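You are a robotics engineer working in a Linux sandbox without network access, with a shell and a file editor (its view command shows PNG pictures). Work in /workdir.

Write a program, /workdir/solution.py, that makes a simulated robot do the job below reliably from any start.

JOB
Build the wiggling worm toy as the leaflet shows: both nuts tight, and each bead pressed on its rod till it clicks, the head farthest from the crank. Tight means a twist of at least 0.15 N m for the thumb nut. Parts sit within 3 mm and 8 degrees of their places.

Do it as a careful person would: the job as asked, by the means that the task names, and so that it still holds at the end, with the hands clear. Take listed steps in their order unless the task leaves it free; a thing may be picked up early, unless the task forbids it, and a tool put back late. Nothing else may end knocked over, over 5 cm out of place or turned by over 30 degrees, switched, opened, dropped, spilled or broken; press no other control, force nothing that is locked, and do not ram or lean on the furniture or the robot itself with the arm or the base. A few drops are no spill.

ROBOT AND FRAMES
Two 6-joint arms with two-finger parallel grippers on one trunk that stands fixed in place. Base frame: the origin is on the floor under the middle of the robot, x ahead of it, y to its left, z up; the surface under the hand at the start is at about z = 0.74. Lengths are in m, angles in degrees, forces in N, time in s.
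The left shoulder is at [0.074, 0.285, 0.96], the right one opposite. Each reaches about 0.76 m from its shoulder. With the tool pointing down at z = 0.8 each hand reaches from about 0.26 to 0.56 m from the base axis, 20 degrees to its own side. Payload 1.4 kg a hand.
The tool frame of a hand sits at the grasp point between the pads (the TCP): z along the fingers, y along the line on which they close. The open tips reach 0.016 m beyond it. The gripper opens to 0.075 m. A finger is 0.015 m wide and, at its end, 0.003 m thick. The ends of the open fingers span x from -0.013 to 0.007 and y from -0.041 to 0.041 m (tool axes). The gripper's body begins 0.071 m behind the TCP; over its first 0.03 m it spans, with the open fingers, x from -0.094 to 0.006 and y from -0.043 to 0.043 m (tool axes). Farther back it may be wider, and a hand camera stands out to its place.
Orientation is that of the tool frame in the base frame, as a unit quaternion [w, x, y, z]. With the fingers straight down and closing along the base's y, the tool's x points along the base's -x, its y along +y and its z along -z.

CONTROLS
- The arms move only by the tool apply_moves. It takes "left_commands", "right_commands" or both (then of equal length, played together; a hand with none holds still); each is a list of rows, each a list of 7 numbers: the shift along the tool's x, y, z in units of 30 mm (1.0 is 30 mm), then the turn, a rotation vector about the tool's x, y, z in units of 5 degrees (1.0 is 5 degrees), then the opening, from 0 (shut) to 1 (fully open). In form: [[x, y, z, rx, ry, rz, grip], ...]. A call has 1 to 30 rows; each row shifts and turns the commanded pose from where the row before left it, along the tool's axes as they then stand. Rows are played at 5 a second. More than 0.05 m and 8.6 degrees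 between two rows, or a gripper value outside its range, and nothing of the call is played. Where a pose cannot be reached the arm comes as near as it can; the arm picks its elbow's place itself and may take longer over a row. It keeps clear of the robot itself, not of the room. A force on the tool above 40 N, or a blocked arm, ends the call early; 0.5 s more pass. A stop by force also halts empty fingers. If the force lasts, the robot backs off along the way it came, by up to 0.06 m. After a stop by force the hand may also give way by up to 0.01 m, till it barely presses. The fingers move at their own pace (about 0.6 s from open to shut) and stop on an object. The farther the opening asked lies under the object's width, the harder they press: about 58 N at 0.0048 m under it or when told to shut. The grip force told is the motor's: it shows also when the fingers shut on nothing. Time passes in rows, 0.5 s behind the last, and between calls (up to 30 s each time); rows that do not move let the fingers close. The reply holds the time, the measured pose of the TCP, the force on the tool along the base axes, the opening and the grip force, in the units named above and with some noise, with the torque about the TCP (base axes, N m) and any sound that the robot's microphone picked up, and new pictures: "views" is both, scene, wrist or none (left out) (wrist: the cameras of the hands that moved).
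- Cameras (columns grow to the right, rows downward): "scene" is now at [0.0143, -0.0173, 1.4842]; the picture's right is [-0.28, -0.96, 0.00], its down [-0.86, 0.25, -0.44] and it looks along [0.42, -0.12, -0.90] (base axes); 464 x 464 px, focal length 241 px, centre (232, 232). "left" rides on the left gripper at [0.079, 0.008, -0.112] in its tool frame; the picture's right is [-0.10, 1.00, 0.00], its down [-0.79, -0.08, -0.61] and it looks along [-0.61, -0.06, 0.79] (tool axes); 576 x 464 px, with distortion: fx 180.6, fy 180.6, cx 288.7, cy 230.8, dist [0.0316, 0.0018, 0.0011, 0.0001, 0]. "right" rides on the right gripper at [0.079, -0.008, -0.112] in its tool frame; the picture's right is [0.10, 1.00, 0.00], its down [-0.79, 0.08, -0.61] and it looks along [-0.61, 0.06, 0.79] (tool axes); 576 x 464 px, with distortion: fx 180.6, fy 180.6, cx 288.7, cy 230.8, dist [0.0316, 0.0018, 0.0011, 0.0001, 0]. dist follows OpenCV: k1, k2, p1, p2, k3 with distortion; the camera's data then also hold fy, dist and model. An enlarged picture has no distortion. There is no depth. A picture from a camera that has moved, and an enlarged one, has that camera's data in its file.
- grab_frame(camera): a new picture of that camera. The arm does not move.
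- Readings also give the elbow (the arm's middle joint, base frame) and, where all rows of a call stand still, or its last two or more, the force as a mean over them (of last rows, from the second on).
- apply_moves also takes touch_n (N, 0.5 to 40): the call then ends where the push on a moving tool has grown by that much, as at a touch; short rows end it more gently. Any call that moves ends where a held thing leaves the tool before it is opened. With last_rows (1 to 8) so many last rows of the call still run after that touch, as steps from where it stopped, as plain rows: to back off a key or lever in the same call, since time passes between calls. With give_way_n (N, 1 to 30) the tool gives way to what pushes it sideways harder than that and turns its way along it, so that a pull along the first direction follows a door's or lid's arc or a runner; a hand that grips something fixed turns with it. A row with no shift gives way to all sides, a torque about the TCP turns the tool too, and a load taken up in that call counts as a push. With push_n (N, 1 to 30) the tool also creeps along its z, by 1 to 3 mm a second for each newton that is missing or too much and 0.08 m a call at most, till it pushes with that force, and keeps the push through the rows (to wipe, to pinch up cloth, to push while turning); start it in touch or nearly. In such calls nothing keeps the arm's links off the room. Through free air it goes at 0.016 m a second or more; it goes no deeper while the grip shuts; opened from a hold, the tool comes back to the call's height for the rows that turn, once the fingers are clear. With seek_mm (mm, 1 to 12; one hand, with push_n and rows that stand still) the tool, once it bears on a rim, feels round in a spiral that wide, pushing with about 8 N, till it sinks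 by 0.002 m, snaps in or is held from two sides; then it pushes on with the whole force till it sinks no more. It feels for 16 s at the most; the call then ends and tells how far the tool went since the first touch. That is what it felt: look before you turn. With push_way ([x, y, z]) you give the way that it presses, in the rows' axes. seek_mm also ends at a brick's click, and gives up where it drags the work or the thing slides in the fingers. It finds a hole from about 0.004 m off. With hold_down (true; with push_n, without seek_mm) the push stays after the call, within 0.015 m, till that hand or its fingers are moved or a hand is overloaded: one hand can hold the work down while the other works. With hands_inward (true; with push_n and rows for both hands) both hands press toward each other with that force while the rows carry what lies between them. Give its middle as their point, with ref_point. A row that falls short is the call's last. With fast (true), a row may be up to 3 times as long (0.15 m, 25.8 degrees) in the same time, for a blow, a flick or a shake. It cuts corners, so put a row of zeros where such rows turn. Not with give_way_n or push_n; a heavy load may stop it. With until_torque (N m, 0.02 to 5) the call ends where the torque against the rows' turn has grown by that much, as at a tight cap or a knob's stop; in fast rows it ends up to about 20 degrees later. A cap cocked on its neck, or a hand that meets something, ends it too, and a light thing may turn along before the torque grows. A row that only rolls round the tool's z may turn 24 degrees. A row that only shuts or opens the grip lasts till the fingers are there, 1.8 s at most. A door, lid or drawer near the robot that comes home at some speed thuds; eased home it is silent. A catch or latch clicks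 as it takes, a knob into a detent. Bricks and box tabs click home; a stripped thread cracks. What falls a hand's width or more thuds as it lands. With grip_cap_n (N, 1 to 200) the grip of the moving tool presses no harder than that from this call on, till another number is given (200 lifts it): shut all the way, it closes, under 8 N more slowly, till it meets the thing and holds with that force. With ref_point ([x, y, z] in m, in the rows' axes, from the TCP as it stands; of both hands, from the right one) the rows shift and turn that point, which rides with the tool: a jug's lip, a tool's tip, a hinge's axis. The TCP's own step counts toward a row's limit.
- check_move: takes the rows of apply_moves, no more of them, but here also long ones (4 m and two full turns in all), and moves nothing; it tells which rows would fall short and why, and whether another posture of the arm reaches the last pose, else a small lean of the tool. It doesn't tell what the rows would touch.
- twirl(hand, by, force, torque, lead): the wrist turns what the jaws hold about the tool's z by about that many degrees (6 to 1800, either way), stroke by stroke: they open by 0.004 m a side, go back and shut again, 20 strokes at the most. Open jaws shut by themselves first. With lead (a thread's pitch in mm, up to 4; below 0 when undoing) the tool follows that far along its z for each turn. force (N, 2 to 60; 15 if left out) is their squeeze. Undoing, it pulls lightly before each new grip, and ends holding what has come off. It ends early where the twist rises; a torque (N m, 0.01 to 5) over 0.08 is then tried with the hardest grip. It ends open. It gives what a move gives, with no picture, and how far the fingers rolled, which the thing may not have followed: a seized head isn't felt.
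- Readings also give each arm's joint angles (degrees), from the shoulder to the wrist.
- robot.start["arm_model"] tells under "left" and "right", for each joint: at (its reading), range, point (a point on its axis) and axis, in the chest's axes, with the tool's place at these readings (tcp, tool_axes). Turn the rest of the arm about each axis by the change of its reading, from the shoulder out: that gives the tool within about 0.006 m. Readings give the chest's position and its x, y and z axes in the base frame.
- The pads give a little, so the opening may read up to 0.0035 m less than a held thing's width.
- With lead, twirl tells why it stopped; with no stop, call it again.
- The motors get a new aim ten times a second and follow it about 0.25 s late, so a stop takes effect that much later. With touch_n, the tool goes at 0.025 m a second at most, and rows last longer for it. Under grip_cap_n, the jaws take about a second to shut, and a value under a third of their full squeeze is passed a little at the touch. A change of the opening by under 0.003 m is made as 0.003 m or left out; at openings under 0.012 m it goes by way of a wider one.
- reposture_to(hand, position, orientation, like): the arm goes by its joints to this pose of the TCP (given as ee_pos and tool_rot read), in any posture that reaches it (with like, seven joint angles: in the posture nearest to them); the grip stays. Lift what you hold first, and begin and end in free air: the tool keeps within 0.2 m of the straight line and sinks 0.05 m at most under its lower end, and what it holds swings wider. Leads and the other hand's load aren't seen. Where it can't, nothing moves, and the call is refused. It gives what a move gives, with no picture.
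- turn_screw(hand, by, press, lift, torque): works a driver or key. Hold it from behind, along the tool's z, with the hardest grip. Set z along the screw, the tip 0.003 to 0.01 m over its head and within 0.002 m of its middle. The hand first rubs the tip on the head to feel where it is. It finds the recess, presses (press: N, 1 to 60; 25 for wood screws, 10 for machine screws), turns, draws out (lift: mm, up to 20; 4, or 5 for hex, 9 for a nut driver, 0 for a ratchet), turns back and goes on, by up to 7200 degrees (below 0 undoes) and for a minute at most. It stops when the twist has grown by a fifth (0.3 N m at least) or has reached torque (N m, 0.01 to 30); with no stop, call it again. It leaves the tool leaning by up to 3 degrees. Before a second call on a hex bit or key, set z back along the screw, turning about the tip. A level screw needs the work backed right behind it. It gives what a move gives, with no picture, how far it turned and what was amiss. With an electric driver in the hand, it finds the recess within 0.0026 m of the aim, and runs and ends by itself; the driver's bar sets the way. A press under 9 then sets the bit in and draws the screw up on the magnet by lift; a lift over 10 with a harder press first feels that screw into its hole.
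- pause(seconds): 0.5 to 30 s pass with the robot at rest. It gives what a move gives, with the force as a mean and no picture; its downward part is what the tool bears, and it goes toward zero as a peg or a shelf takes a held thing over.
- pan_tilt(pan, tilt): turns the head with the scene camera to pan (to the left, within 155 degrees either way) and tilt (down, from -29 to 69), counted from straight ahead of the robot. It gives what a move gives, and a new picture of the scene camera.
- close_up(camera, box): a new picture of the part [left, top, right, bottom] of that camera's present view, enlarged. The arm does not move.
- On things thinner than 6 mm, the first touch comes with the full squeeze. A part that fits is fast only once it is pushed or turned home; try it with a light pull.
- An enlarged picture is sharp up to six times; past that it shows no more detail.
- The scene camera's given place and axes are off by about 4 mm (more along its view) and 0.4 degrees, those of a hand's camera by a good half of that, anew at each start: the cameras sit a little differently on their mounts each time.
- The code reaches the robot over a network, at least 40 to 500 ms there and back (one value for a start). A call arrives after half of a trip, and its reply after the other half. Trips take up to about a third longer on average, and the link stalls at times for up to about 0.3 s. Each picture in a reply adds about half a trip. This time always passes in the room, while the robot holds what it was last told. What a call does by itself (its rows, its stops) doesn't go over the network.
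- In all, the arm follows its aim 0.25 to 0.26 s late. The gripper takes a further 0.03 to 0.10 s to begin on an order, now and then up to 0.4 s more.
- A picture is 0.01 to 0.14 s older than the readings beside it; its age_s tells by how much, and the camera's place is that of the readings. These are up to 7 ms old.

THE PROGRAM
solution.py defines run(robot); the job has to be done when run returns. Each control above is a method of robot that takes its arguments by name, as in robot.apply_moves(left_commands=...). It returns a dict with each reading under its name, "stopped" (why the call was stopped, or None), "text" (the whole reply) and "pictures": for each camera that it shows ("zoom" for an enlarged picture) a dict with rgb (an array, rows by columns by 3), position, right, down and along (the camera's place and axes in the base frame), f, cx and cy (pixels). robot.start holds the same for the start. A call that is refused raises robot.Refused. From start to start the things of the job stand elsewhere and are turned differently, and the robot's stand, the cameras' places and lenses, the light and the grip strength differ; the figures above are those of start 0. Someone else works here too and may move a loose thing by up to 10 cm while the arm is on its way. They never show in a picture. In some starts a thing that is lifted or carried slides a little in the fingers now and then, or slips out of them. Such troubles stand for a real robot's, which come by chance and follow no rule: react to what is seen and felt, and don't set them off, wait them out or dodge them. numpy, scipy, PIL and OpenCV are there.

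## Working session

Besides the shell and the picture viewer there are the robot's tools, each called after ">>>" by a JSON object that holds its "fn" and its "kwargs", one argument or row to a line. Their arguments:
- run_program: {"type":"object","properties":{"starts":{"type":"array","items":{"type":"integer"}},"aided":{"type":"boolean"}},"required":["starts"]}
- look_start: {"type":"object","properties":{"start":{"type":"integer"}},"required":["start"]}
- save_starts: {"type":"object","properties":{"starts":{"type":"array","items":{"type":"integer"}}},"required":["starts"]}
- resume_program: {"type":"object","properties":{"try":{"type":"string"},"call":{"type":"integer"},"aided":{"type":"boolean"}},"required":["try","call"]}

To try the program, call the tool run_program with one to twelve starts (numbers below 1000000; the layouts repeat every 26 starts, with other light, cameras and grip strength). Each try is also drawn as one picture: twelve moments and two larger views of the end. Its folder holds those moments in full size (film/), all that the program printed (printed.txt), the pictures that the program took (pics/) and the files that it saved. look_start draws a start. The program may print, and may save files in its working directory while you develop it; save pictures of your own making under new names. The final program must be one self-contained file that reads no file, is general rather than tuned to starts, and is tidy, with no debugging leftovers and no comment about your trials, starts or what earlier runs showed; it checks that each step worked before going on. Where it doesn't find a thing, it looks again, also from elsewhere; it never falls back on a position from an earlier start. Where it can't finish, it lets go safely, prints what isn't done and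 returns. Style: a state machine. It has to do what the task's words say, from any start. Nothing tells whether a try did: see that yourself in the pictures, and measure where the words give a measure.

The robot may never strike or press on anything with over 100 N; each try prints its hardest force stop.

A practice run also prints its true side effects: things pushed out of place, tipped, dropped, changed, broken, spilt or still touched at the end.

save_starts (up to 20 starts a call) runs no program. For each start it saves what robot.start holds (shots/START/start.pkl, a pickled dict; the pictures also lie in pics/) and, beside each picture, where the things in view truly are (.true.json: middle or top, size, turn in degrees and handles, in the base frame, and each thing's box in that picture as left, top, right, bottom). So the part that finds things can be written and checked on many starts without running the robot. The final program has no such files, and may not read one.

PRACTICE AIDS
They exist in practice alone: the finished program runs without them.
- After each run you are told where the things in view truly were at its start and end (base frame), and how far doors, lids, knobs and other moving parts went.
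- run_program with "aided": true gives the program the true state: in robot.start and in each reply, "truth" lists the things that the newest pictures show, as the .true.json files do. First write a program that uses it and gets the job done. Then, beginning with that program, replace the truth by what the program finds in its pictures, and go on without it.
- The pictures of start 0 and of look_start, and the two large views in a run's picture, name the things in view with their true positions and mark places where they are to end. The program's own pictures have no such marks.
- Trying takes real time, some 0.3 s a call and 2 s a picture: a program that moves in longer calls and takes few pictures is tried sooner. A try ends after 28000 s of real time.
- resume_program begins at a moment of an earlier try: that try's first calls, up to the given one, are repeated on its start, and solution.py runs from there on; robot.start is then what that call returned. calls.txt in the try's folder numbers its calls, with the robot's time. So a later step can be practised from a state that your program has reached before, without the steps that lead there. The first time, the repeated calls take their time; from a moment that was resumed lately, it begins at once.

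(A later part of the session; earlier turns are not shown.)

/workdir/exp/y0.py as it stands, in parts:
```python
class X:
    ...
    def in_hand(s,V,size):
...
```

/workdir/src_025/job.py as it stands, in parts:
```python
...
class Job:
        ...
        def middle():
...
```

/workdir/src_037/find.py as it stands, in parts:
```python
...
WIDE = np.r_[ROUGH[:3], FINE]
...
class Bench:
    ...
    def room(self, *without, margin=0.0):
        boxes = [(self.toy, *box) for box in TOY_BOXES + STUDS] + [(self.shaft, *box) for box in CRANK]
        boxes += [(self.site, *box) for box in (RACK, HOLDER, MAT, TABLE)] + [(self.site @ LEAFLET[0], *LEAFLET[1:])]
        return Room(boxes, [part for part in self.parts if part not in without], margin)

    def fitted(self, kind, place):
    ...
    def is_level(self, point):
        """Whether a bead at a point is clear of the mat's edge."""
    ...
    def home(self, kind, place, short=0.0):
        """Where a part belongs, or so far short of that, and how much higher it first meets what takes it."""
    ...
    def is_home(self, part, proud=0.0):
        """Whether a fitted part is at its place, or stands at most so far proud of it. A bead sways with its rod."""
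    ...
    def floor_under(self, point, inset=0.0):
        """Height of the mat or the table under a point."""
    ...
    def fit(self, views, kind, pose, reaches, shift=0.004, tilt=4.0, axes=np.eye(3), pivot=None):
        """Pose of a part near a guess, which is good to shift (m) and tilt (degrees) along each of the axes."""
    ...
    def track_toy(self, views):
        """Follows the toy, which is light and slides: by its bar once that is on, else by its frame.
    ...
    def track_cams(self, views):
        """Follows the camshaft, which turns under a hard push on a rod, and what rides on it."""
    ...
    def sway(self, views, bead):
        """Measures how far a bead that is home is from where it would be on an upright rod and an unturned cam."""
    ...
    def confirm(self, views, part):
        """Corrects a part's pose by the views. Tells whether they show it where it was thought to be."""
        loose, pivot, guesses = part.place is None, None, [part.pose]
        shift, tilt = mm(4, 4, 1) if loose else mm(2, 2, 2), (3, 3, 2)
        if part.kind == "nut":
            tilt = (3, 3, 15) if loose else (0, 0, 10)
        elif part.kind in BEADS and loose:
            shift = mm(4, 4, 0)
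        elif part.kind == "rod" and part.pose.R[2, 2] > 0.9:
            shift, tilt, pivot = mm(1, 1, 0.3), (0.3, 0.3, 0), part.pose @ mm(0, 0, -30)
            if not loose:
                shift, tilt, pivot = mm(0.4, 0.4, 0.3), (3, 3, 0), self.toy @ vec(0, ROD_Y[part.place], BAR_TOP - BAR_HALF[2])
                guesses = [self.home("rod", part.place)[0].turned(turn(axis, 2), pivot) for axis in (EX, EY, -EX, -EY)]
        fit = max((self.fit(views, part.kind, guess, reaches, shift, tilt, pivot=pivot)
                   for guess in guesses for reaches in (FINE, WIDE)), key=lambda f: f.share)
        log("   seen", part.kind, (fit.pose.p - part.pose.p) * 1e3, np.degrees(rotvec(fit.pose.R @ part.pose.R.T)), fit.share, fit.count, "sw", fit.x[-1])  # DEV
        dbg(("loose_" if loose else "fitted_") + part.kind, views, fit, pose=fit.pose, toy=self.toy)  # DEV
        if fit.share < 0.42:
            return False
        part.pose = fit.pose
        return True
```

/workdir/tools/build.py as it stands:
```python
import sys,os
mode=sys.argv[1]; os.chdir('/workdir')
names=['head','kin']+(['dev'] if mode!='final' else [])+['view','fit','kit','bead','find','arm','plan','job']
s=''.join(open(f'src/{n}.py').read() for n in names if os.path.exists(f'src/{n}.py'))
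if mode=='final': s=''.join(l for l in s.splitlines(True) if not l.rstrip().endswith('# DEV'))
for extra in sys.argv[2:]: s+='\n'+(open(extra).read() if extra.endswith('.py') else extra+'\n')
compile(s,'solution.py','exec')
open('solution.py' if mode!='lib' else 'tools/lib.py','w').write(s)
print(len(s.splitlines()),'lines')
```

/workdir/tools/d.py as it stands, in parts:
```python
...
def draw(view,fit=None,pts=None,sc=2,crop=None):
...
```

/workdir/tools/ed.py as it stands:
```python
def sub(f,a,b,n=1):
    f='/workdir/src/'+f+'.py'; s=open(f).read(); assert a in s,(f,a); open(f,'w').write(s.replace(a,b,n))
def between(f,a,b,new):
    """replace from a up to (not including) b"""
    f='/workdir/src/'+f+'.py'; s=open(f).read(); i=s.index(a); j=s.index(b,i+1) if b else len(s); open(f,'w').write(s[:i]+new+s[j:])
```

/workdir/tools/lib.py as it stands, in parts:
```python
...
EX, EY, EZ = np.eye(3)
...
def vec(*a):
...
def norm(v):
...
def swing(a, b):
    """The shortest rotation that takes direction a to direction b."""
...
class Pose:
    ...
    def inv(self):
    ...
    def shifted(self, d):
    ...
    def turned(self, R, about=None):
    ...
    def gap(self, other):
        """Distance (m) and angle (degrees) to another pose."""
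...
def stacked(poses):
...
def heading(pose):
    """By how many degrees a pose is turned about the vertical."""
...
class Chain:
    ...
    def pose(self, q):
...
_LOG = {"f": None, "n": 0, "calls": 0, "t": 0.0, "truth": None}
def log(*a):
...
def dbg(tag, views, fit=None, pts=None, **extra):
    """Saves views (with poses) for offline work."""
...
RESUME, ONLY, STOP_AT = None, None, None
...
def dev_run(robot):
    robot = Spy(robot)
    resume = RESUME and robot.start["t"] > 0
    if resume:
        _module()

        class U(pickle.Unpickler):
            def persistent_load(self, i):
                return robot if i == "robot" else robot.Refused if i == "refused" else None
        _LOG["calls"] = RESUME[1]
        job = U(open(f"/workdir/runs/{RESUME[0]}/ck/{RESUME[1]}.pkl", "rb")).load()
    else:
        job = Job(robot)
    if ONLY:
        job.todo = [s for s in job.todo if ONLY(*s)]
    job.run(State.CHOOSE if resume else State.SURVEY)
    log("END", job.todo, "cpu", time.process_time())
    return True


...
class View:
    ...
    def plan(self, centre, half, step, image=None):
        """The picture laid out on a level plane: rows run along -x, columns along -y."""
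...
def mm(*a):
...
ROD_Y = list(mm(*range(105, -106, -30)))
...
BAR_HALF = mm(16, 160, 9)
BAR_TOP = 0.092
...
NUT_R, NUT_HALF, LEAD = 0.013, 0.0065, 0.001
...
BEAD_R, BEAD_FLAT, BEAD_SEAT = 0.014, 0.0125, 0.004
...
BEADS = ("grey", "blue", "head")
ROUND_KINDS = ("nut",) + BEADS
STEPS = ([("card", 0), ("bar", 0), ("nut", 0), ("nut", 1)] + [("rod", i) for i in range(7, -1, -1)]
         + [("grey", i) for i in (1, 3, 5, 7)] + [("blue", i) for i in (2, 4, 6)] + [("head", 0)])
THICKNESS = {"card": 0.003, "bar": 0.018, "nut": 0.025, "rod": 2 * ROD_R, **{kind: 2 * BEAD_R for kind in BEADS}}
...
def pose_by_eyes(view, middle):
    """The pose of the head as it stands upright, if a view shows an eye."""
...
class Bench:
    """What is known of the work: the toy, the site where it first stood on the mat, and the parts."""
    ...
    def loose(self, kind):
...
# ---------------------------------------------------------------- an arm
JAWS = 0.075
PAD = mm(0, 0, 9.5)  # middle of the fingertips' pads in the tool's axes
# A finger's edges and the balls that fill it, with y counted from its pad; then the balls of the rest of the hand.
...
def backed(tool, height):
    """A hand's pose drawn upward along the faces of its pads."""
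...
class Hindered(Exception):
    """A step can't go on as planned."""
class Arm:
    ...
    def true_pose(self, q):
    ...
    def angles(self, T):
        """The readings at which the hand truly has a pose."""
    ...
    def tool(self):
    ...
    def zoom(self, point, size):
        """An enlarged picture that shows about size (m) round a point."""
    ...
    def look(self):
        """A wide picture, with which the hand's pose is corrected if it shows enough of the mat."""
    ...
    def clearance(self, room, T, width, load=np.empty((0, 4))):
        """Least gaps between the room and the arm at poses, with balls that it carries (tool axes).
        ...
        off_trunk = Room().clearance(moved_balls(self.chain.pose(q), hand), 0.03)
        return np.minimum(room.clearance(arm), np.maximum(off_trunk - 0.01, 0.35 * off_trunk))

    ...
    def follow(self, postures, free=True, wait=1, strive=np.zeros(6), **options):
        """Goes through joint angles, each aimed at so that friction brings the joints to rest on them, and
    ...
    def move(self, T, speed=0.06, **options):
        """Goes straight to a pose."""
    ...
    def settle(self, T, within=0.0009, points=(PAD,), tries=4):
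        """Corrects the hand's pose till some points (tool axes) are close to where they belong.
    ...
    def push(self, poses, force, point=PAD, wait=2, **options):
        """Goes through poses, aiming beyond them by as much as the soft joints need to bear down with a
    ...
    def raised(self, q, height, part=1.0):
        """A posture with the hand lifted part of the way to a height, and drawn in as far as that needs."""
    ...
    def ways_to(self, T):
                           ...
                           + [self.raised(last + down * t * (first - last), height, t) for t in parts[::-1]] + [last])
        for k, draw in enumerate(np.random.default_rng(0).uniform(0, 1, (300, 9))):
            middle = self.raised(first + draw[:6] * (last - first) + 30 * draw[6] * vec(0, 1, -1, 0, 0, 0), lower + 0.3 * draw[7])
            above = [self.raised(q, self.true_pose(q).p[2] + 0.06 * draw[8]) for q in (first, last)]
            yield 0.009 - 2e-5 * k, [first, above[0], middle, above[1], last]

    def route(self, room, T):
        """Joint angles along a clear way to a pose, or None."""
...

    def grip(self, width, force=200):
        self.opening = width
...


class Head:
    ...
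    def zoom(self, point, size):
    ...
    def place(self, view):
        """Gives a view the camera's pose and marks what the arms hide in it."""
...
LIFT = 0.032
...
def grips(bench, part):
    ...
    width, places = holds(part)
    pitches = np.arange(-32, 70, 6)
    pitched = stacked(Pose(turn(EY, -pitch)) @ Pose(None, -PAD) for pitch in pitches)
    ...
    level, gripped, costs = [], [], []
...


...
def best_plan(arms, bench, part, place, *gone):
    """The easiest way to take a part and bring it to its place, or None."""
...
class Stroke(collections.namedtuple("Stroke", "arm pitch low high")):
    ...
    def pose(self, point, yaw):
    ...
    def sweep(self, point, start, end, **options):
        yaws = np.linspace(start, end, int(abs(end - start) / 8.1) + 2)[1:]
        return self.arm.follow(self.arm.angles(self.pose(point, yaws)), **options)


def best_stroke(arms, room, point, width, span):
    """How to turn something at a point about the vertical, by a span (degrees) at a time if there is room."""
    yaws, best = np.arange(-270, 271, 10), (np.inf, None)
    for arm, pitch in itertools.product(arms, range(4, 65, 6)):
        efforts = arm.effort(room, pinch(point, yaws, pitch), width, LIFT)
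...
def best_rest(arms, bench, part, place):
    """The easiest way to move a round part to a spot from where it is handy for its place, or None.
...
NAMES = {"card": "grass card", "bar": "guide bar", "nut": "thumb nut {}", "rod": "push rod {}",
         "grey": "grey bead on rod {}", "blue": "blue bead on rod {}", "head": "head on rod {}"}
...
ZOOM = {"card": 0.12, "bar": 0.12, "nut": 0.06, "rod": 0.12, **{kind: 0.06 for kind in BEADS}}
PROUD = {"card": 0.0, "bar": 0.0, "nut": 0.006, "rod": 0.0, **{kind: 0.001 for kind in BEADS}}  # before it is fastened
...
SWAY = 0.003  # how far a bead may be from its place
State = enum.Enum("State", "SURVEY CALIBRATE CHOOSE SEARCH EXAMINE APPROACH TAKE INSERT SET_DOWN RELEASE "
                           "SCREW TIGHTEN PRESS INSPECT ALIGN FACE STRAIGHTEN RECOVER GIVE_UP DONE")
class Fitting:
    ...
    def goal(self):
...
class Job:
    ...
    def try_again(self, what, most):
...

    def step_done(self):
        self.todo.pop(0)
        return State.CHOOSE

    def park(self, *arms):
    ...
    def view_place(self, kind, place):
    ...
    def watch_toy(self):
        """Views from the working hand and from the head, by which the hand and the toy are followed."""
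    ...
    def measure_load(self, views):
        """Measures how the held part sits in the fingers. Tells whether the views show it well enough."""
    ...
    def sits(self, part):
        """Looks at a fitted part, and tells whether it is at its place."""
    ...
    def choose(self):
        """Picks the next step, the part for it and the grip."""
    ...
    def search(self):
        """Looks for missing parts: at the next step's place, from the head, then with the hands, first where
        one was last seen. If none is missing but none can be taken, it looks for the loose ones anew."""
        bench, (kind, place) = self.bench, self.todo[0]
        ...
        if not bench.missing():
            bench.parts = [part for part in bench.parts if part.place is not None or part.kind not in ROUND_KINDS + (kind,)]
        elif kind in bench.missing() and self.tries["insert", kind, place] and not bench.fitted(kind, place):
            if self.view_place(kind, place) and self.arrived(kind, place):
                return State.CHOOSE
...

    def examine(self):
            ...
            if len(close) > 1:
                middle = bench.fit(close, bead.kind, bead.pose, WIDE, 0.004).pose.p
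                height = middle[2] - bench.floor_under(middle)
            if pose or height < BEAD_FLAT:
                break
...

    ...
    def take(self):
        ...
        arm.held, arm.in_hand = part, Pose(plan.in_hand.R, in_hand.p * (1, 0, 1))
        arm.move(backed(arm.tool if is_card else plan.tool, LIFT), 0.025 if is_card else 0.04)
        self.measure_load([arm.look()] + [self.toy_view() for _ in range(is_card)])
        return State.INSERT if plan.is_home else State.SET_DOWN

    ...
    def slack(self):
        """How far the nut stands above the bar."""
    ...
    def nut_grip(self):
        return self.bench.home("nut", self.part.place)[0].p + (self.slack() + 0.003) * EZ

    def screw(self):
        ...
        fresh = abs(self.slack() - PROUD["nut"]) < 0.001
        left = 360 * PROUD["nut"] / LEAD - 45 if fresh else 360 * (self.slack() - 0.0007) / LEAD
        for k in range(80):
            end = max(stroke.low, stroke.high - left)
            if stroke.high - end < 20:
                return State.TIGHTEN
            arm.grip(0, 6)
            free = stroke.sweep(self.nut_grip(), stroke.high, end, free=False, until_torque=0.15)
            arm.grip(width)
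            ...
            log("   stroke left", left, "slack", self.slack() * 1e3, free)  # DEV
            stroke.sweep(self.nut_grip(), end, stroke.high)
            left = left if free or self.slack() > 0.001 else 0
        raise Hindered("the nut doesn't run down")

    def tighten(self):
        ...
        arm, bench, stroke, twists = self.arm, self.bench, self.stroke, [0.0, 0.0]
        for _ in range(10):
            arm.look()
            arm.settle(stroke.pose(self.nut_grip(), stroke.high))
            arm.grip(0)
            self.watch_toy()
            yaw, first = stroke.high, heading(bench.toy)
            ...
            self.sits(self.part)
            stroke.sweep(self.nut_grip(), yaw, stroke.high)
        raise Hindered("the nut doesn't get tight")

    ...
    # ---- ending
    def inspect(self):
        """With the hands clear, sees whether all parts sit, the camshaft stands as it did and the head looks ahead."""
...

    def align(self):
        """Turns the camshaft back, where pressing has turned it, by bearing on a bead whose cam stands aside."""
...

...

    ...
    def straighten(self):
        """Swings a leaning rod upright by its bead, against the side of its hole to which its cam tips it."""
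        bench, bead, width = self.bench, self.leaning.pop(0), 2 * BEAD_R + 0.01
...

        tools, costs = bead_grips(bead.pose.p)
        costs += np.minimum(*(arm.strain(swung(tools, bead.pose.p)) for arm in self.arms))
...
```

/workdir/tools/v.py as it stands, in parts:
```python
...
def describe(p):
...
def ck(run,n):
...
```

```bash
cd /workdir/tools && cat > e1.py <<'E'
from ed import *
# nuts
sub('job','''        return self.bench.home("nut", self.part.place)[0].p + (self.slack() + 0.003) * EZ
''','''        return self.bench.home("nut", self.part.place)[0].p + (max(self.slack(), 0) + 0.005) * EZ

    def grip_nut(self, force):
        self.arm.grip(0, force)
        if abs(self.arm.width - THICKNESS["nut"]) > 0.0035:
            raise Hindered("the fingers don't hold the nut")
''')
sub('job','''        left = 360 * PROUD["nut"] / LEAD - 45 if fresh else 360 * (self.slack() - 0.0007) / LEAD
        for k in range(80):
            end = max(stroke.low, stroke.high - left)
            if stroke.high - end < 20:
                return State.TIGHTEN
            arm.grip(0, 6)
''','''        left = 360 * PROUD["nut"] / LEAD - 45 if fresh else 360 * (self.slack() - 0.0007) / LEAD
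        for k in range(80):
            end = max(stroke.low, stroke.high - left)
            if stroke.high - end < 20 or self.tries["tighten", nut]:
                return State.TIGHTEN
            self.grip_nut(6)
''')
sub('job','''            stroke.sweep(self.nut_grip(), end, stroke.high)
''','''            stroke.swing_back(self.nut_grip(), end)
''')
sub('job','''            stroke.sweep(self.nut_grip(), yaw, stroke.high)
''','''            stroke.swing_back(self.nut_grip(), yaw)
''')
sub('job','''        for _ in range(10):
            arm.look()
            arm.settle(stroke.pose(self.nut_grip(), stroke.high))
            arm.grip(0)
''','''        self.tries["tighten", self.part] += 1
        for _ in range(10):
            self.watch_toy()
            arm.settle(stroke.pose(self.nut_grip(), stroke.high))
            self.grip_nut(HARDEST)
''')
sub('arm','JAWS = 0.075\n','JAWS, HARDEST = 0.075, 200  # widest opening, and the cap (N) that doesn\'t limit the grip\n')
sub('arm','force=200','force=HARDEST')
sub('plan','''        return self.arm.follow(self.arm.angles(self.pose(point, yaws)), **options)
''','''        return self.arm.follow(self.arm.angles(self.pose(point, yaws)), **options)

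    def swing_back(self, point, start):
        """Brings open fingers back to the upper end, lifted so that their tips catch on nothing."""
        lifted = self.pose(point + 0.004 * EZ, np.linspace(start, self.high, int((self.high - start) / 8.1) + 2))
        self.arm.follow(self.arm.angles(stacked([*lifted, self.pose(point, self.high)])))
''')
# cramped parts
sub('plan','pitches = np.arange(-32, 70, 6)','pitches = np.arange(-32, 70, 2 if part.kind == "nut" else 6)')
sub('find','[part for part in self.parts if part not in without], margin)','[part for part in self.parts if part not in without], margin - self.leeway)')
sub('arm','np.maximum(off_trunk - 0.01, 0.35 * off_trunk))','np.maximum(off_trunk - 0.01, 0.35 * off_trunk) - min(room.margin, 0))')
sub('job','''    def step_done(self):
        self.todo.pop(0)
''','''    def step_done(self):
        self.todo.pop(0)
        self.bench.leeway = 0.0
''')
sub('job','''        one was last seen. If none is missing but none can be taken, it looks for the loose ones anew."""''',
'''        one was last seen. If none is missing but none can be taken, it looks for the loose ones anew and
        lets the hands come closer to things."""''')
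sub('job','''part.kind not in ROUND_KINDS + (kind,)]
''','''part.kind not in ROUND_KINDS + (kind,)]
            bench.leeway += 0.0007
''')
# straighten
between('job','''        """Swings a leaning rod upright''','''        tools, costs = bead_grips''','''        """Swings a leaning rod upright about its hole, by its bead."""
        bench, bead, width = self.bench, self.leaning.pop(0), 2 * BEAD_R + 0.01

        def swung(tool, middle):
            hole = bench.toy @ vec(0, ROD_Y[bead.place], BAR_TOP - BAR_HALF[2])
            return tool.turned(swing(middle - hole, EZ), hole)

''')
# inspect
between('job','''    def inspect(self):''','''    def align(self):''','''    def offset(self, part, views):
        """How far a bead sways, nothing for another part that sits, or None if it isn't seen at its place.
        Where the head's views don't show it there, a hand looks."""
        bench = self.bench
        if not (bench.confirm(views, part) and bench.is_home(part)):
            if not (self.view_place(part.kind, part.place) and self.sits(part)):
                return None
            views = [self.arm.zoom(part.pose.p, ZOOM[part.kind])]
        return norm(bench.sway(views, part)) if part.kind in BEADS else 0.0

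    def inspect(self):
        """With the hands clear, sees whether the camshaft stands as it did, the head looks ahead and all parts sit."""
        bench, parts = self.bench, [self.bench.fitted(*step) for step in STEPS]
        self.park(*self.arms)
        views = [self.head.zoom(bench.toy @ mm(0, y, 90), 0.24) for y in (-70, 70)]
        bench.track_toy(views)
        bench.track_cams(views)
        bench.confirm(views, parts[-1])
        face = pose_by_eyes(views[1], parts[-1].pose.p)
        self.gaze = heading(bench.toy.inv() @ face) if face else 180
        log("   inspect phase", bench.phase, "face", self.gaze, "toy", (bench.site.inv() @ bench.toy).p * 1e3, heading(bench.site.inv() @ bench.toy))  # DEV
        dbg("inspect", views, toy=bench.toy, pts=[p.pose.p for p in bench.parts])  # DEV
        if abs(bench.phase) > 12 and self.try_again("align", 8):
            return State.ALIGN
        if abs(self.gaze) > 4.5 and self.try_again("face", 4):
            return State.FACE
        offsets = {part: self.offset(part, views) for part in parts}
        log("   offsets", vec(*(offsets[p] or -0.001 for p in sorted(parts[12:], key=lambda p: p.place))) * 1e3)  # DEV
        self.leaning = sorted((part for part in parts if (offsets[part] or 0) > 0.78 * SWAY), key=lambda part: part.place)
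        if any(offsets[bead] > 0.88 * SWAY for bead in self.leaning) and self.try_again("straighten", 10):
            return State.STRAIGHTEN
        self.park(*self.arms)
        flaws = self.flaws + ["the head isn't seen to look ahead"] * int(abs(self.gaze) > 8)
        flaws += [f"the {NAMES[part.kind].format(part.place + 1)} isn't seen at its place"
                  for part, offset in offsets.items() if offset is None or offset > SWAY]
        print("Not sure to be done: " + "; ".join(flaws) if flaws else "The toy is built.")
        return State.DONE

''')
# beads at the mat's edge
sub('find','''            shift = mm(4, 4, 0)
        elif part.kind == "rod"''','''            shift = mm(4, 4, 0 if self.is_level(part.pose.p) else 5)
        elif part.kind == "rod"''')
sub('job','''                middle = bench.fit(close, bead.kind, bead.pose, WIDE, 0.004).pose.p
                height = middle[2] - bench.floor_under(middle)
''','''                bead.pose = bench.fit(close, bead.kind, fit.pose, WIDE, 0.004).pose
                height = bead.pose.p[2] - bench.floor_under(bead.pose.p)
''')
# routes
sub('arm','uniform(0, 1, (300, 9))','uniform(0, 1, (300, 12))')
sub('arm','''            above = [self.raised(q, self.true_pose(q).p[2] + 0.06 * draw[8]) for q in (first, last)]
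''','''            aside = np.r_[10 * draw[9:] - 5, 0, 0, 0] * (k % 2)
            above = [self.raised(q + aside, self.true_pose(q).p[2] + 0.06 * draw[8]) for q in (first, last)]
''')
# card
sub('job','''        arm.move(backed(arm.tool if is_card else plan.tool, LIFT), 0.025 if is_card else 0.04)
        self.measure_load''','''        top = backed(arm.tool if is_card else plan.tool, LIFT)
        arm.move(top, 0.025 if is_card else 0.04, free=not is_card)
        for pull in (2, 3, 4, 5, 6, 8, 10):
            if is_card and arm.tool.gap(top)[0] > LIFT / 2 and arm.tool.p[2] < top.p[2]:
                arm.push([arm.tool] * 4, -pull)  # a straight pull frees a card that is wedged
                log("   pull", pull, (arm.tool.p - plan.tool.p) * 1e3, arm.force)  # DEV
        self.measure_load''')
E
python3 e1.py; grep -n "self.empty_spots" ../src/find.py | head -3; sed -n 58,70p ../src/find.py
```

```text
66:        self.empty_spots = []  # where a part seemed to be, but a close look showed none
356:                if all(norm(p - fit.pose.p) > 0.015 for p in [part.pose.p for part in self.parts] + self.empty_spots):
    return Pose(turn(EZ, yaw), near) @ Pose(None, np.r_[np.angle(waves(yaw)) * GRID / (2 * np.pi), 0])


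class Bench:
    """What is known of the work: the toy, the site where it first stood on the mat, and the parts."""

    def __init__(self, site):
        self.site, self.toy, self.phase, self.parts = site, site, 0.0, []
        self.empty_spots = []  # where a part seemed to be, but a close look showed none

    @property
    def shaft(self):
        return self.toy @ Pose(turn(EY, self.phase), SHAFT_Z * EZ)
```

```bash
cd /workdir/tools && cat > e1.py <<'E'
from ed import *
sub('find','''but a close look showed none
''','''but a close look showed none
        self.leeway = 0.0  # how much closer than usual a hand may come to things
''')
sub('job','''                bead.pose = bench.fit(close, bead.kind, fit.pose, WIDE, 0.004).pose
                height = bead.pose.p[2] - bench.floor_under(bead.pose.p)
''','''                fit = bench.fit(close, bead.kind, fit.pose, WIDE, 0.004)
                bead.pose, height = fit.pose if fit.share > 0.55 else bead.pose, fit.pose.p[2] - bench.floor_under(fit.pose.p)
''')
sub('dev','''        _LOG["calls"] = RESUME[1]
''','''        _LOG["calls"], Bench.leeway = RESUME[1], 0.0
''')
E
python3 e1.py; echo "Bench.leeway=0.0" >> v.py; cd ..; python3 tools/build.py lib; cd tools; cat > s4.py <<'E'
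from v import *
import time
lib.log=lambda *a:0
J=ck('037_start130',288); b=J.bench; p=b.loose('nut')[0]
for lw in (0,.0007,.0014,.0021):
    b.leeway=lw; t=time.time(); pl=best_plan(J.arms,b,p,1); t1=time.time(); pr=best_rest(J.arms,b,p,1); print(lw,describe(pl),describe(pr),round(t1-t,1),round(time.time()-t1,1))
for run,n,f in (('037_start146',853,'0867_hand'),('037_start147',847,'0859_hand')):
    J=ck(run,n); b=J.bench; J.choose(); a=J.plan.arm; V,e=views(run,f); a.held=J.part; a.in_hand=e['tool'].inv()@e['pose']; a.width=.027; a.q=a.angles(e['tool']); J.arm=a
    T=J.plan.goal.shifted(.0385*EZ)@a.in_hand.inv(); t=time.time(); w=a.route(J.room(),T); print(None if w is None else len(w),time.time()-t)
J=ck('037_start151',974); b=J.bench; p=b.loose('grey')[0]; print(b.site.inv()@p.pose.p*1e3)
V,e=views('037_start151','0978_loose'); print(b.confirm(V,p), b.site.inv()@p.pose.p*1e3)
C=[views('037_start151',k)[0][0] for k in ('0970_exam','0974_exam')]; f=b.fit(C,'grey',p.pose,WIDE,.004); print(f.share,b.site.inv()@f.pose.p*1e3)
E
python3 s4.py
```

```text
2664 lines
0 - - 0.0 3.2
0.0007 r6.7/-20l3 r7.7/-20l3 0.0 3.0
0.0014 r3.8/-24l3 r4.6/-24l3 0.0 3.2
0.0021 r3.4/-24l3 r4.1/-24l3 0.0 3.1
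24 0.9059872627258301
26 1.0467860698699951
[ -57.18 -340.34   12.5 ]
True [ -53.46 -344.87    5.84]
0.8421052631578947 [ -51.06 -345.39    3.12]
```

```bash
cd /workdir && python3 tools/build.py dev 'STOP_AT=("bar",0)'
```

```text
2666 lines
```

>>> {"fn": "run_program", "kwargs": {
  "starts": [114,123,131,143,151,113],
  "aided": true
}}

```text
start 114: the program ran to its end; ended at 134 s after 97 calls; force stops 0; side effects: none; picture: runs/038_start114/film.png
truly, at the start (base frame, m): guide bar middle [0.34, -0.07, 0.758], turned 79.0 degrees; grass card middle [0.61, -0.113, 0.773], turned -90.0 degrees; push rod middle [0.42, 0.154, 0.791], turned -90.0 degrees; push rod middle [0.47, 0.154, 0.791], turned -90.0 degrees; push rod middle [0.52, 0.154, 0.791], turned -90.0 degrees; push rod middle [0.57, 0.154, 0.791], turned -90.0 degrees; push rod middle [0.42, 0.106, 0.791], turned -90.0 degrees; push rod middle [0.47, 0.106, 0.791], turned -90.0 degrees; push rod middle [0.52, 0.106, 0.791], turned -90.0 degrees; push rod middle [0.57, 0.106, 0.791], turned -90.0 degrees; thumb nut middle [0.423, -0.068, 0.755], turned 90.0 degrees; thumb nut middle [0.423, -0.023, 0.755], turned 86.0 degrees; head bead middle [0.515, -0.413, 0.762], turned -90.0 degrees; body bead middle [0.33, -0.387, 0.762], turned 161.0 degrees; body bead middle [0.598, -0.412, 0.762], turned -143.0 degrees; body bead middle [0.319, -0.3, 0.762], turned -65.0 degrees
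truly, at the end (base frame, m): guide bar middle [0.34, -0.07, 0.758], turned 80.0 degrees; grass card middle [0.478, -0.112, 0.785], turned -90.0 degrees; push rod middle [0.42, 0.154, 0.791], turned -90.0 degrees; push rod middle [0.47, 0.154, 0.791], turned -90.0 degrees; push rod middle [0.52, 0.154, 0.791], turned -90.0 degrees; push rod middle [0.57, 0.154, 0.791], turned -90.0 degrees; push rod middle [0.42, 0.106, 0.791], turned -90.0 degrees; push rod middle [0.47, 0.106, 0.791], turned -90.0 degrees; push rod middle [0.52, 0.106, 0.791], turned -90.0 degrees; push rod middle [0.57, 0.106, 0.791], turned -90.0 degrees; thumb nut middle [0.423, -0.068, 0.755], turned 90.0 degrees; thumb nut middle [0.423, -0.023, 0.755], turned 87.0 degrees; head bead middle [0.515, -0.413, 0.762], turned -90.0 degrees; body bead middle [0.33, -0.387, 0.762], turned 161.0 degrees; body bead middle [0.598, -0.412, 0.762], turned -143.0 degrees; body bead middle [0.319, -0.3, 0.762], turned -65.0 degrees
Not done: guide bar, thumb nut 1, thumb nut 2, push rod 8, push rod 7, push rod 6, push rod 5, push rod 4, push rod 3, push rod 2, push rod 1, grey bead on rod 2, grey bead on rod 4, grey bead on rod 6, grey bead on rod 8, blue bead on rod 3, blue bead on rod 5, blue bead on rod 7, head on rod 1

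start 123: the program ran to its end; ended at 106 s after 72 calls; force stops 0; side effects: none; picture: runs/038_start123/film.png
truly, at the start (base frame, m): guide bar middle [0.365, -0.063, 0.758], turned -90.0 degrees; grass card middle [0.61, -0.063, 0.773], turned -90.0 degrees; push rod middle [0.42, 0.204, 0.791], turned -90.0 degrees; push rod middle [0.47, 0.204, 0.791], turned -90.0 degrees; push rod middle [0.52, 0.204, 0.791], turned -90.0 degrees; push rod middle [0.57, 0.204, 0.791], turned -90.0 degrees; push rod middle [0.42, 0.156, 0.791], turned -90.0 degrees; push rod middle [0.47, 0.156, 0.791], turned -90.0 degrees; push rod middle [0.52, 0.156, 0.791], turned -90.0 degrees; push rod middle [0.57, 0.156, 0.791], turned -90.0 degrees; thumb nut middle [0.423, -0.018, 0.755], turned 90.0 degrees; thumb nut middle [0.307, -0.046, 0.752], turned -13.0 degrees; head bead middle [0.512, -0.409, 0.753], turned -119.0 degrees; body bead middle [0.388, -0.328, 0.762], turned -69.0 degrees; body bead middle [0.609, -0.365, 0.762], turned -113.0 degrees; body bead middle [0.318, -0.136, 0.762], turned -102.0 degrees
truly, at the end (base frame, m): guide bar middle [0.365, -0.063, 0.758], turned -90.0 degrees; grass card middle [0.478, -0.063, 0.784], turned -90.0 degrees; push rod middle [0.42, 0.204, 0.791], turned -90.0 degrees; push rod middle [0.47, 0.204, 0.791], turned -90.0 degrees; push rod middle [0.57, 0.204, 0.791], turned -90.0 degrees; push rod middle [0.42, 0.156, 0.791], turned -90.0 degrees; push rod middle [0.47, 0.156, 0.791], turned -90.0 degrees; push rod middle [0.52, 0.156, 0.791], turned -90.0 degrees; push rod middle [0.57, 0.156, 0.791], turned -90.0 degrees; thumb nut middle [0.423, -0.018, 0.755], turned 90.0 degrees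; thumb nut middle [0.307, -0.046, 0.752], turned -13.0 degrees; head bead middle [0.512, -0.409, 0.753], turned -119.0 degrees; body bead middle [0.388, -0.328, 0.762], turned -69.0 degrees; body bead middle [0.609, -0.365, 0.762], turned -113.0 degrees; body bead middle [0.318, -0.136, 0.762], turned -102.0 degrees; body bead middle [0.325, -0.466, 0.754], turned 159.0 degrees
Not done: guide bar, thumb nut 1, thumb nut 2, push rod 8, push rod 7, push rod 6, push rod 5, push rod 4, push rod 3, push rod 2, push rod 1, grey bead on rod 2, grey bead on rod 4, grey bead on rod 6, grey bead on rod 8, blue bead on rod 3, blue bead on rod 5, blue bead on rod 7, head on rod 1

start 131: the program ran to its end; ended at 91 s after 69 calls; force stops 0; side effects: none; picture: runs/038_start131/film.png
truly, at the start (base frame, m): guide bar middle [0.364, -0.057, 0.758], turned 88.0 degrees; grass card middle [0.61, -0.113, 0.773], turned -90.0 degrees; push rod middle [0.42, 0.154, 0.791], turned -90.0 degrees; push rod middle [0.47, 0.154, 0.791], turned -90.0 degrees; push rod middle [0.52, 0.154, 0.791], turned -90.0 degrees; push rod middle [0.57, 0.154, 0.791], turned -90.0 degrees; push rod middle [0.42, 0.106, 0.791], turned -90.0 degrees; push rod middle [0.47, 0.106, 0.791], turned -90.0 degrees; push rod middle [0.52, 0.106, 0.791], turned -90.0 degrees; push rod middle [0.57, 0.106, 0.791], turned -90.0 degrees; thumb nut middle [0.428, -0.23, 0.755], turned -89.0 degrees; thumb nut middle [0.307, -0.227, 0.752], turned -8.0 degrees; head bead middle [0.607, -0.423, 0.762], turned 87.0 degrees; body bead middle [0.421, -0.121, 0.762], turned -6.0 degrees; body bead middle [0.668, -0.415, 0.762], turned -148.0 degrees; body bead middle [0.406, -0.303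, 0.762], turned -75.0 degrees
truly, at the end (base frame, m): guide bar middle [0.364, -0.057, 0.758], turned 88.0 degrees; grass card middle [0.478, -0.113, 0.784], turned -90.0 degrees; push rod middle [0.42, 0.154, 0.791], turned -90.0 degrees; push rod middle [0.47, 0.154, 0.791], turned -90.0 degrees; push rod middle [0.52, 0.154, 0.791], turned -90.0 degrees; push rod middle [0.57, 0.154, 0.791], turned -90.0 degrees; push rod middle [0.42, 0.106, 0.791], turned -90.0 degrees; push rod middle [0.47, 0.106, 0.791], turned -90.0 degrees; push rod middle [0.52, 0.106, 0.791], turned -90.0 degrees; push rod middle [0.57, 0.106, 0.791], turned -90.0 degrees; thumb nut middle [0.428, -0.23, 0.755], turned -89.0 degrees; thumb nut middle [0.307, -0.227, 0.752], turned -8.0 degrees; head bead middle [0.607, -0.423, 0.762], turned 87.0 degrees; body bead middle [0.421, -0.121, 0.762], turned -6.0 degrees; body bead middle [0.668, -0.415, 0.762], turned -148.0 degrees; body bead middle [0.406, -0.303, 0.762], turned -75.0 degrees
Not done: guide bar, thumb nut 1, thumb nut 2, push rod 8, push rod 7, push rod 6, push rod 5, push rod 4, push rod 3, push rod 2, push rod 1, grey bead on rod 2, grey bead on rod 4, grey bead on rod 6, grey bead on rod 8, blue bead on rod 3, blue bead on rod 5, blue bead on rod 7, head on rod 1

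start 143: the program ran to its end; ended at 112 s after 72 calls; force stops 0; side effects: none; picture: runs/038_start143/film.png
truly, at the start (base frame, m): guide bar middle [0.365, 0.087, 0.758], turned -90.0 degrees; grass card middle [0.61, 0.087, 0.773], turned -90.0 degrees; push rod middle [0.42, 0.354, 0.791], turned -90.0 degrees; push rod middle [0.47, 0.354, 0.791], turned -90.0 degrees; push rod middle [0.52, 0.354, 0.791], turned -90.0 degrees; push rod middle [0.57, 0.354, 0.791], turned -90.0 degrees; push rod middle [0.42, 0.306, 0.791], turned -90.0 degrees; push rod middle [0.47, 0.306, 0.791], turned -90.0 degrees; push rod middle [0.52, 0.306, 0.791], turned -90.0 degrees; push rod middle [0.57, 0.306, 0.791], turned -90.0 degrees; thumb nut middle [0.422, 0.142, 0.755], turned -82.0 degrees; thumb nut middle [0.335, -0.176, 0.755], turned -22.0 degrees; head bead middle [0.523, -0.261, 0.753], turned -144.0 degrees; body bead middle [0.413, 0.059, 0.762], turned 121.0 degrees; body bead middle [0.58, -0.213, 0.762], turned -90.0 degrees; body bead middle [0.446, -0.177, 0.762], turned -127.0 degrees
truly, at the end (base frame, m): guide bar middle [0.364, 0.087, 0.758], turned -90.0 degrees; grass card middle [0.477, 0.088, 0.784], turned -90.0 degrees; push rod middle [0.418, 0.354, 0.791], turned -90.0 degrees; push rod middle [0.468, 0.354, 0.791], turned -90.0 degrees; push rod middle [0.518, 0.354, 0.791], turned -90.0 degrees; push rod middle [0.568, 0.354, 0.791], turned -90.0 degrees; push rod middle [0.418, 0.306, 0.791], turned -90.0 degrees; push rod middle [0.468, 0.306, 0.791], turned -90.0 degrees; push rod middle [0.518, 0.306, 0.791], turned -90.0 degrees; thumb nut middle [0.421, 0.142, 0.755], turned -82.0 degrees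; thumb nut middle [0.334, -0.176, 0.755], turned -22.0 degrees; head bead middle [0.523, -0.261, 0.753], turned -144.0 degrees; body bead middle [0.412, 0.059, 0.762], turned 121.0 degrees; body bead middle [0.579, -0.213, 0.762], turned -90.0 degrees; body bead middle [0.445, -0.177, 0.762], turned -126.0 degrees; body bead middle [0.646, -0.224, 0.762], turned 18.0 degrees
Not done: guide bar, thumb nut 1, thumb nut 2, push rod 8, push rod 7, push rod 6, push rod 5, push rod 4, push rod 3, push rod 2, push rod 1, grey bead on rod 2, grey bead on rod 4, grey bead on rod 6, grey bead on rod 8, blue bead on rod 3, blue bead on rod 5, blue bead on rod 7, head on rod 1

start 151: the program ran to its end; ended at 82 s after 67 calls; force stops 0; side effects: none; picture: runs/038_start151/film.png
truly, at the start (base frame, m): guide bar middle [0.365, -0.063, 0.758], turned -90.0 degrees; grass card middle [0.61, -0.063, 0.773], turned -90.0 degrees; push rod middle [0.42, 0.204, 0.791], turned -90.0 degrees; push rod middle [0.47, 0.204, 0.791], turned -90.0 degrees; push rod middle [0.52, 0.204, 0.791], turned -90.0 degrees; push rod middle [0.57, 0.204, 0.791], turned -90.0 degrees; push rod middle [0.42, 0.156, 0.791], turned -90.0 degrees; push rod middle [0.47, 0.156, 0.791], turned -90.0 degrees; push rod middle [0.52, 0.156, 0.791], turned -90.0 degrees; push rod middle [0.57, 0.156, 0.791], turned -90.0 degrees; thumb nut middle [0.309, -0.089, 0.753], turned -167.0 degrees; thumb nut middle [0.639, -0.336, 0.755], turned -122.0 degrees; head bead middle [0.628, -0.384, 0.762], turned 65.0 degrees; body bead middle [0.418, -0.205, 0.762], turned -166.0 degrees; body bead middle [0.338, -0.352, 0.762], turned -105.0 degrees; body bead middle [0.385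, -0.363, 0.762], turned -90.0 degrees
truly, at the end (base frame, m): guide bar middle [0.365, -0.063, 0.758], turned -90.0 degrees; grass card middle [0.478, -0.062, 0.784], turned -90.0 degrees; push rod middle [0.42, 0.204, 0.791], turned -90.0 degrees; push rod middle [0.47, 0.204, 0.791], turned -90.0 degrees; push rod middle [0.57, 0.204, 0.791], turned -90.0 degrees; push rod middle [0.42, 0.156, 0.791], turned -90.0 degrees; push rod middle [0.47, 0.156, 0.791], turned -90.0 degrees; push rod middle [0.52, 0.156, 0.791], turned -90.0 degrees; push rod middle [0.57, 0.156, 0.791], turned -90.0 degrees; thumb nut middle [0.309, -0.089, 0.753], turned -167.0 degrees; thumb nut middle [0.639, -0.336, 0.755], turned -122.0 degrees; head bead middle [0.628, -0.384, 0.762], turned 65.0 degrees; body bead middle [0.418, -0.205, 0.762], turned -166.0 degrees; body bead middle [0.58, -0.363, 0.762], turned -90.0 degrees; body bead middle [0.338, -0.352, 0.762], turned -105.0 degrees; body bead middle [0.385, -0.363, 0.762], turned -90.0 degrees
Not done: guide bar, thumb nut 1, thumb nut 2, push rod 8, push rod 7, push rod 6, push rod 5, push rod 4, push rod 3, push rod 2, push rod 1, grey bead on rod 2, grey bead on rod 4, grey bead on rod 6, grey bead on rod 8, blue bead on rod 3, blue bead on rod 5, blue bead on rod 7, head on rod 1

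start 113: the program ran to its end; ended at 110 s after 83 calls; force stops 0; side effects: none; picture: runs/038_start113/film.png
truly, at the start (base frame, m): guide bar middle [0.415, -0.063, 0.758], turned -90.0 degrees; grass card middle [0.66, -0.063, 0.773], turned -90.0 degrees; push rod middle [0.47, 0.204, 0.791], turned -90.0 degrees; push rod middle [0.52, 0.204, 0.791], turned -90.0 degrees; push rod middle [0.57, 0.204, 0.791], turned -90.0 degrees; push rod middle [0.62, 0.204, 0.791], turned -90.0 degrees; push rod middle [0.47, 0.156, 0.791], turned -90.0 degrees; push rod middle [0.52, 0.156, 0.791], turned -90.0 degrees; push rod middle [0.57, 0.156, 0.791], turned -90.0 degrees; push rod middle [0.62, 0.156, 0.791], turned -90.0 degrees; thumb nut middle [0.48, -0.048, 0.755], turned -168.0 degrees; thumb nut middle [0.357, -0.084, 0.752], turned -154.0 degrees; body bead middle [0.462, -0.331, 0.762], turned -93.0 degrees; body bead middle [0.63, -0.363, 0.762], turned -90.0 degrees; body bead middle [0.352, -0.231, 0.753], turned 53.0 degrees; body bead middle [0.442, -0.408, 0.754], turned 110.0 degrees
truly, at the end (base frame, m): guide bar middle [0.415, -0.063, 0.758], turned -90.0 degrees; grass card middle [0.528, -0.063, 0.784], turned -90.0 degrees; push rod middle [0.47, 0.204, 0.791], turned -90.0 degrees; push rod middle [0.57, 0.204, 0.791], turned -90.0 degrees; push rod middle [0.62, 0.204, 0.791], turned -90.0 degrees; push rod middle [0.47, 0.156, 0.791], turned -90.0 degrees; push rod middle [0.52, 0.156, 0.791], turned -90.0 degrees; push rod middle [0.57, 0.156, 0.791], turned -90.0 degrees; push rod middle [0.62, 0.156, 0.791], turned -90.0 degrees; thumb nut middle [0.48, -0.048, 0.755], turned -168.0 degrees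; thumb nut middle [0.357, -0.084, 0.752], turned -154.0 degrees; head bead middle [0.561, -0.465, 0.753], turned 171.0 degrees; body bead middle [0.462, -0.331, 0.762], turned -93.0 degrees; body bead middle [0.63, -0.363, 0.762], turned -90.0 degrees; body bead middle [0.352, -0.231, 0.753], turned 53.0 degrees; body bead middle [0.442, -0.408, 0.754], turned 109.0 degrees
Not done: guide bar, thumb nut 1, thumb nut 2, push rod 8, push rod 7, push rod 6, push rod 5, push rod 4, push rod 3, push rod 2, push rod 1, grey bead on rod 2, grey bead on rod 4, grey bead on rod 6, grey bead on rod 8, blue bead on rod 3, blue bead on rod 5, blue bead on rod 7, head on rod 1
```

```bash
cd /workdir && for r in 114 123 131 143 151 113; do echo "== $r"; tools/l1 038_start$r 0 200 " look | miss | toy | hover|placed|seen|in hand|find|fingers|site|SURVEY|CALIB|CHOOSE|APPROACH|TAKE|END|GIVE" 130; done
```

```text
== 114
31 plan right 6.3 at [100.09 0. 2.94] [6. 74. 32. 67. 62. -81.] pitch [27.7 8.] ; 43 gripped 2.2 [-0.11 -0.52 1.55] 54.1; 47 INSERT ; 92 RELEASE ; 
== 123
39 plan right 5.842 at [100.1 -0.15 2.97] [12. 72. 37. 58. 62. -79.] pitch [27.7 8.] ; 48 gripped 2.3 [-0.59 0.4 0.27] 59.4; 50 pull 2 [1.41 2.4 19.17] [-1.77 -0.13 -0.43]; 53 INSERT ; 53 RISE 4 1.214; 67 RELEASE ; 
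== 131
33 plan right 5.983 at [100.37 -0.09 2.93] [7. 72. 37. 62. 62. -85.] pitch [27.7 8.] ; 43 gripped 2.4 [0. -0.01 -0.38] 55.9; 47 INSERT ; 64 RELEASE ; 
== 143
32 plan left 6.237 at [100.37 -0.08 2.9] [10. 70. 40. 57. 67. -72.] pitch [21.65 -10.] ; 43 gripped 2.7 [-1.21 0.61 -1.96] 58.1; 45 pull 2 [3.68 -2.62 12.58] [-2.11 0.43 -0.84]; 46 pull 3 [12.09 -6.02 28.06] [-0.12 0.19 -0.73]; 47 pull 4 [23.47 -11.54 50.86] [7.88 -1.02 -1.]; 49 MAT 1.325 -0.356 -0.159 [1520. 1. 0.18 792. 728.]; 50 INSERT ; 67 RELEASE ; 
== 151
31 plan right 5.777 at [99.93 -0.14 2.94] [13. 72. 36. 59. 65. -76.] pitch [27.7 8.] ; 43 gripped 2.3 [-0.44 0.83 2.05] 59.1; 45 pull 2 [3.9 4.03 27.26] [-2.66 -0.31 -0.85]; 48 INSERT ; 62 RELEASE ; 
== 113
31 SEARCH ; 48 missing []; 48 plan right 7.894 at [99.05 -0.15 2.78] [12. 72. 39. 43. 66. -79.] pitch [26.52 18.] ; 57 gripped 2.3 [-6.44 0.6 1.06] 50.3; 61 INSERT ; 78 RELEASE ; 
```

```bash
cd /workdir/tools && cat > e1.py <<'E'
from ed import *
between('job','''        for pull in (2, 3, 4, 5''','''        self.measure_load([arm.look()] + [self.toy''','''        for pull in (2, 3, 4, 6, 8, 10):
            if is_card and top.p[2] - arm.tool.p[2] > 0.6 * LIFT:
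                arm.push([arm.tool] * 4, -pull)  # a straight pull frees a card that is wedged
                log("   pull", pull, (arm.tool.p - plan.tool.p) * 1e3, arm.force)  # DEV
                arm.move(top, 0.025, free=False)
''')
E
python3 e1.py; cd ..; tools/l1 038_start114 47 97 " look |placed|seen|find" 90 | sed 's/ entry 21.7//g'
```

```text
47 in hand [-1.33 0.15 0.03] [-0.33 0.13 -0.19] [-0.57 1.29 -0.2] 0.81 234 0.81; 47 INSERT ; 50 toy frame [0.13 -0.06] 0.045 0.781 379; 51 in hand [0.11 0.08 0.] [0.16 -0.29 -0.06] [-0.04 -0.04 0.34] 0.774 236 0.777; 56 hover [-0.39 -0.08 24.41] [-0.27 -0.08 24.58]; 57 miss [-0.41 0.09 19.67] [0.18 0.1 19.87]; 59 miss [-0.54 0.12 16.52] [-0.53 0.12 15.]; 60 miss [-0.89 0.58 9.09] [-0.56 0.59 7.11]; 61 miss [-0.98 1.93 7.94] [-0.75 1.97 3.95]; 62 miss [-1. 1.95 7.76] [-1.15 2. 2.74]; 63 miss [-0.5 1.95 7.81] [-0.39 2.03 1.8]; 65 miss [0.36 0.88 8.65] [0.02 0.98 1.83]; 66 miss [0.34 0.55 7.64] [0.19 0.63 1.41]; 68 miss [-0.22 0.89 8.32] [0.24 1. 1.26]; 69 miss [-0.06 0.45 7.81] [0.06 0.55 1.22]; 69 miss [-0.06 0.45 7.81] [0.06 0.55 1.22]; 72 toy frame [-0.09 0.25] -0.085 0.783 400; 73 in hand [-0.11 0.28 -0.26] [-0.1 1.29 -0.46] [0.01 -0.42 -3.36] 0.692 207 0.786; 77 hover [-2.75 -1.28 23.97] [-1.45 -1.27 24.3]; 78 miss [1.32 1.15 21.91] [1.02 1.15 21.16]; 80 miss [-0.37 0.66 20.83] [0.04 0.67 18.7]; 81 miss [-1.08 0.43 21.02] [-0.73 0.44 19.13]; 83 miss [-0.18 -0.32 21.05] [-0.14 -0.31 18.68]; 84 miss [-0.51 0.06 19.9] [-0.04 0.07 17.97]; 86 miss [-0.48 -0.38 15.01] [-0.4 -0.37 12.89]; 87 miss [-0.03 0.61 1.51] [-0.38 0.61 -0.07]; 88 miss [-0.03 0.61 1.51] [-0.38 0.61 -0.07]; 89 miss [-0.28 0.76 1.04] [-0.22 0.76 -0.15]; 89 miss [-0.28 0.76 1.04] [-0.22 0.76 -0.15]; 91 toy frame [0.09 0.33] 0.021 0.796 371; 92 in hand [-0.15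 -0.09 0.15] [0.3 0.11 -0.1] [-4.39 1.33 6.85] 0.797 185 0.679; 92 miss [0.2 0.58 1.16] [0.55 0.59 -0.1]; 92 RELEASE ; 96 toy frame [0.03 0.02] -0.009 0.759 409; 96 CHOOSE [('card', 0)]; 96 GIVE_UP ; 97 END [('bar', 0), ('nut', 0), ('nut', 1), ('rod', 7), ('rod', 6), ('rod', 5), ('ro; 
```

```bash
cd /workdir && rm -rf src_039 && cp -r src src_039 && python3 tools/build.py dev && python3 tools/names.py; df -h /workdir | tail -1; du -sh runs
```

```text
2665 lines
undefined set()
unused ['__matmul__', 'approach', 'set_down', 'give_up', 'release', 'recover', 'calibrate', '__call__', 'persistent_load', 'persistent_id', '__getattr__', '__getitem__', 'choose', 'screw']
/dev/vda        252G   11G   71G  13% /
8.8G	runs
```

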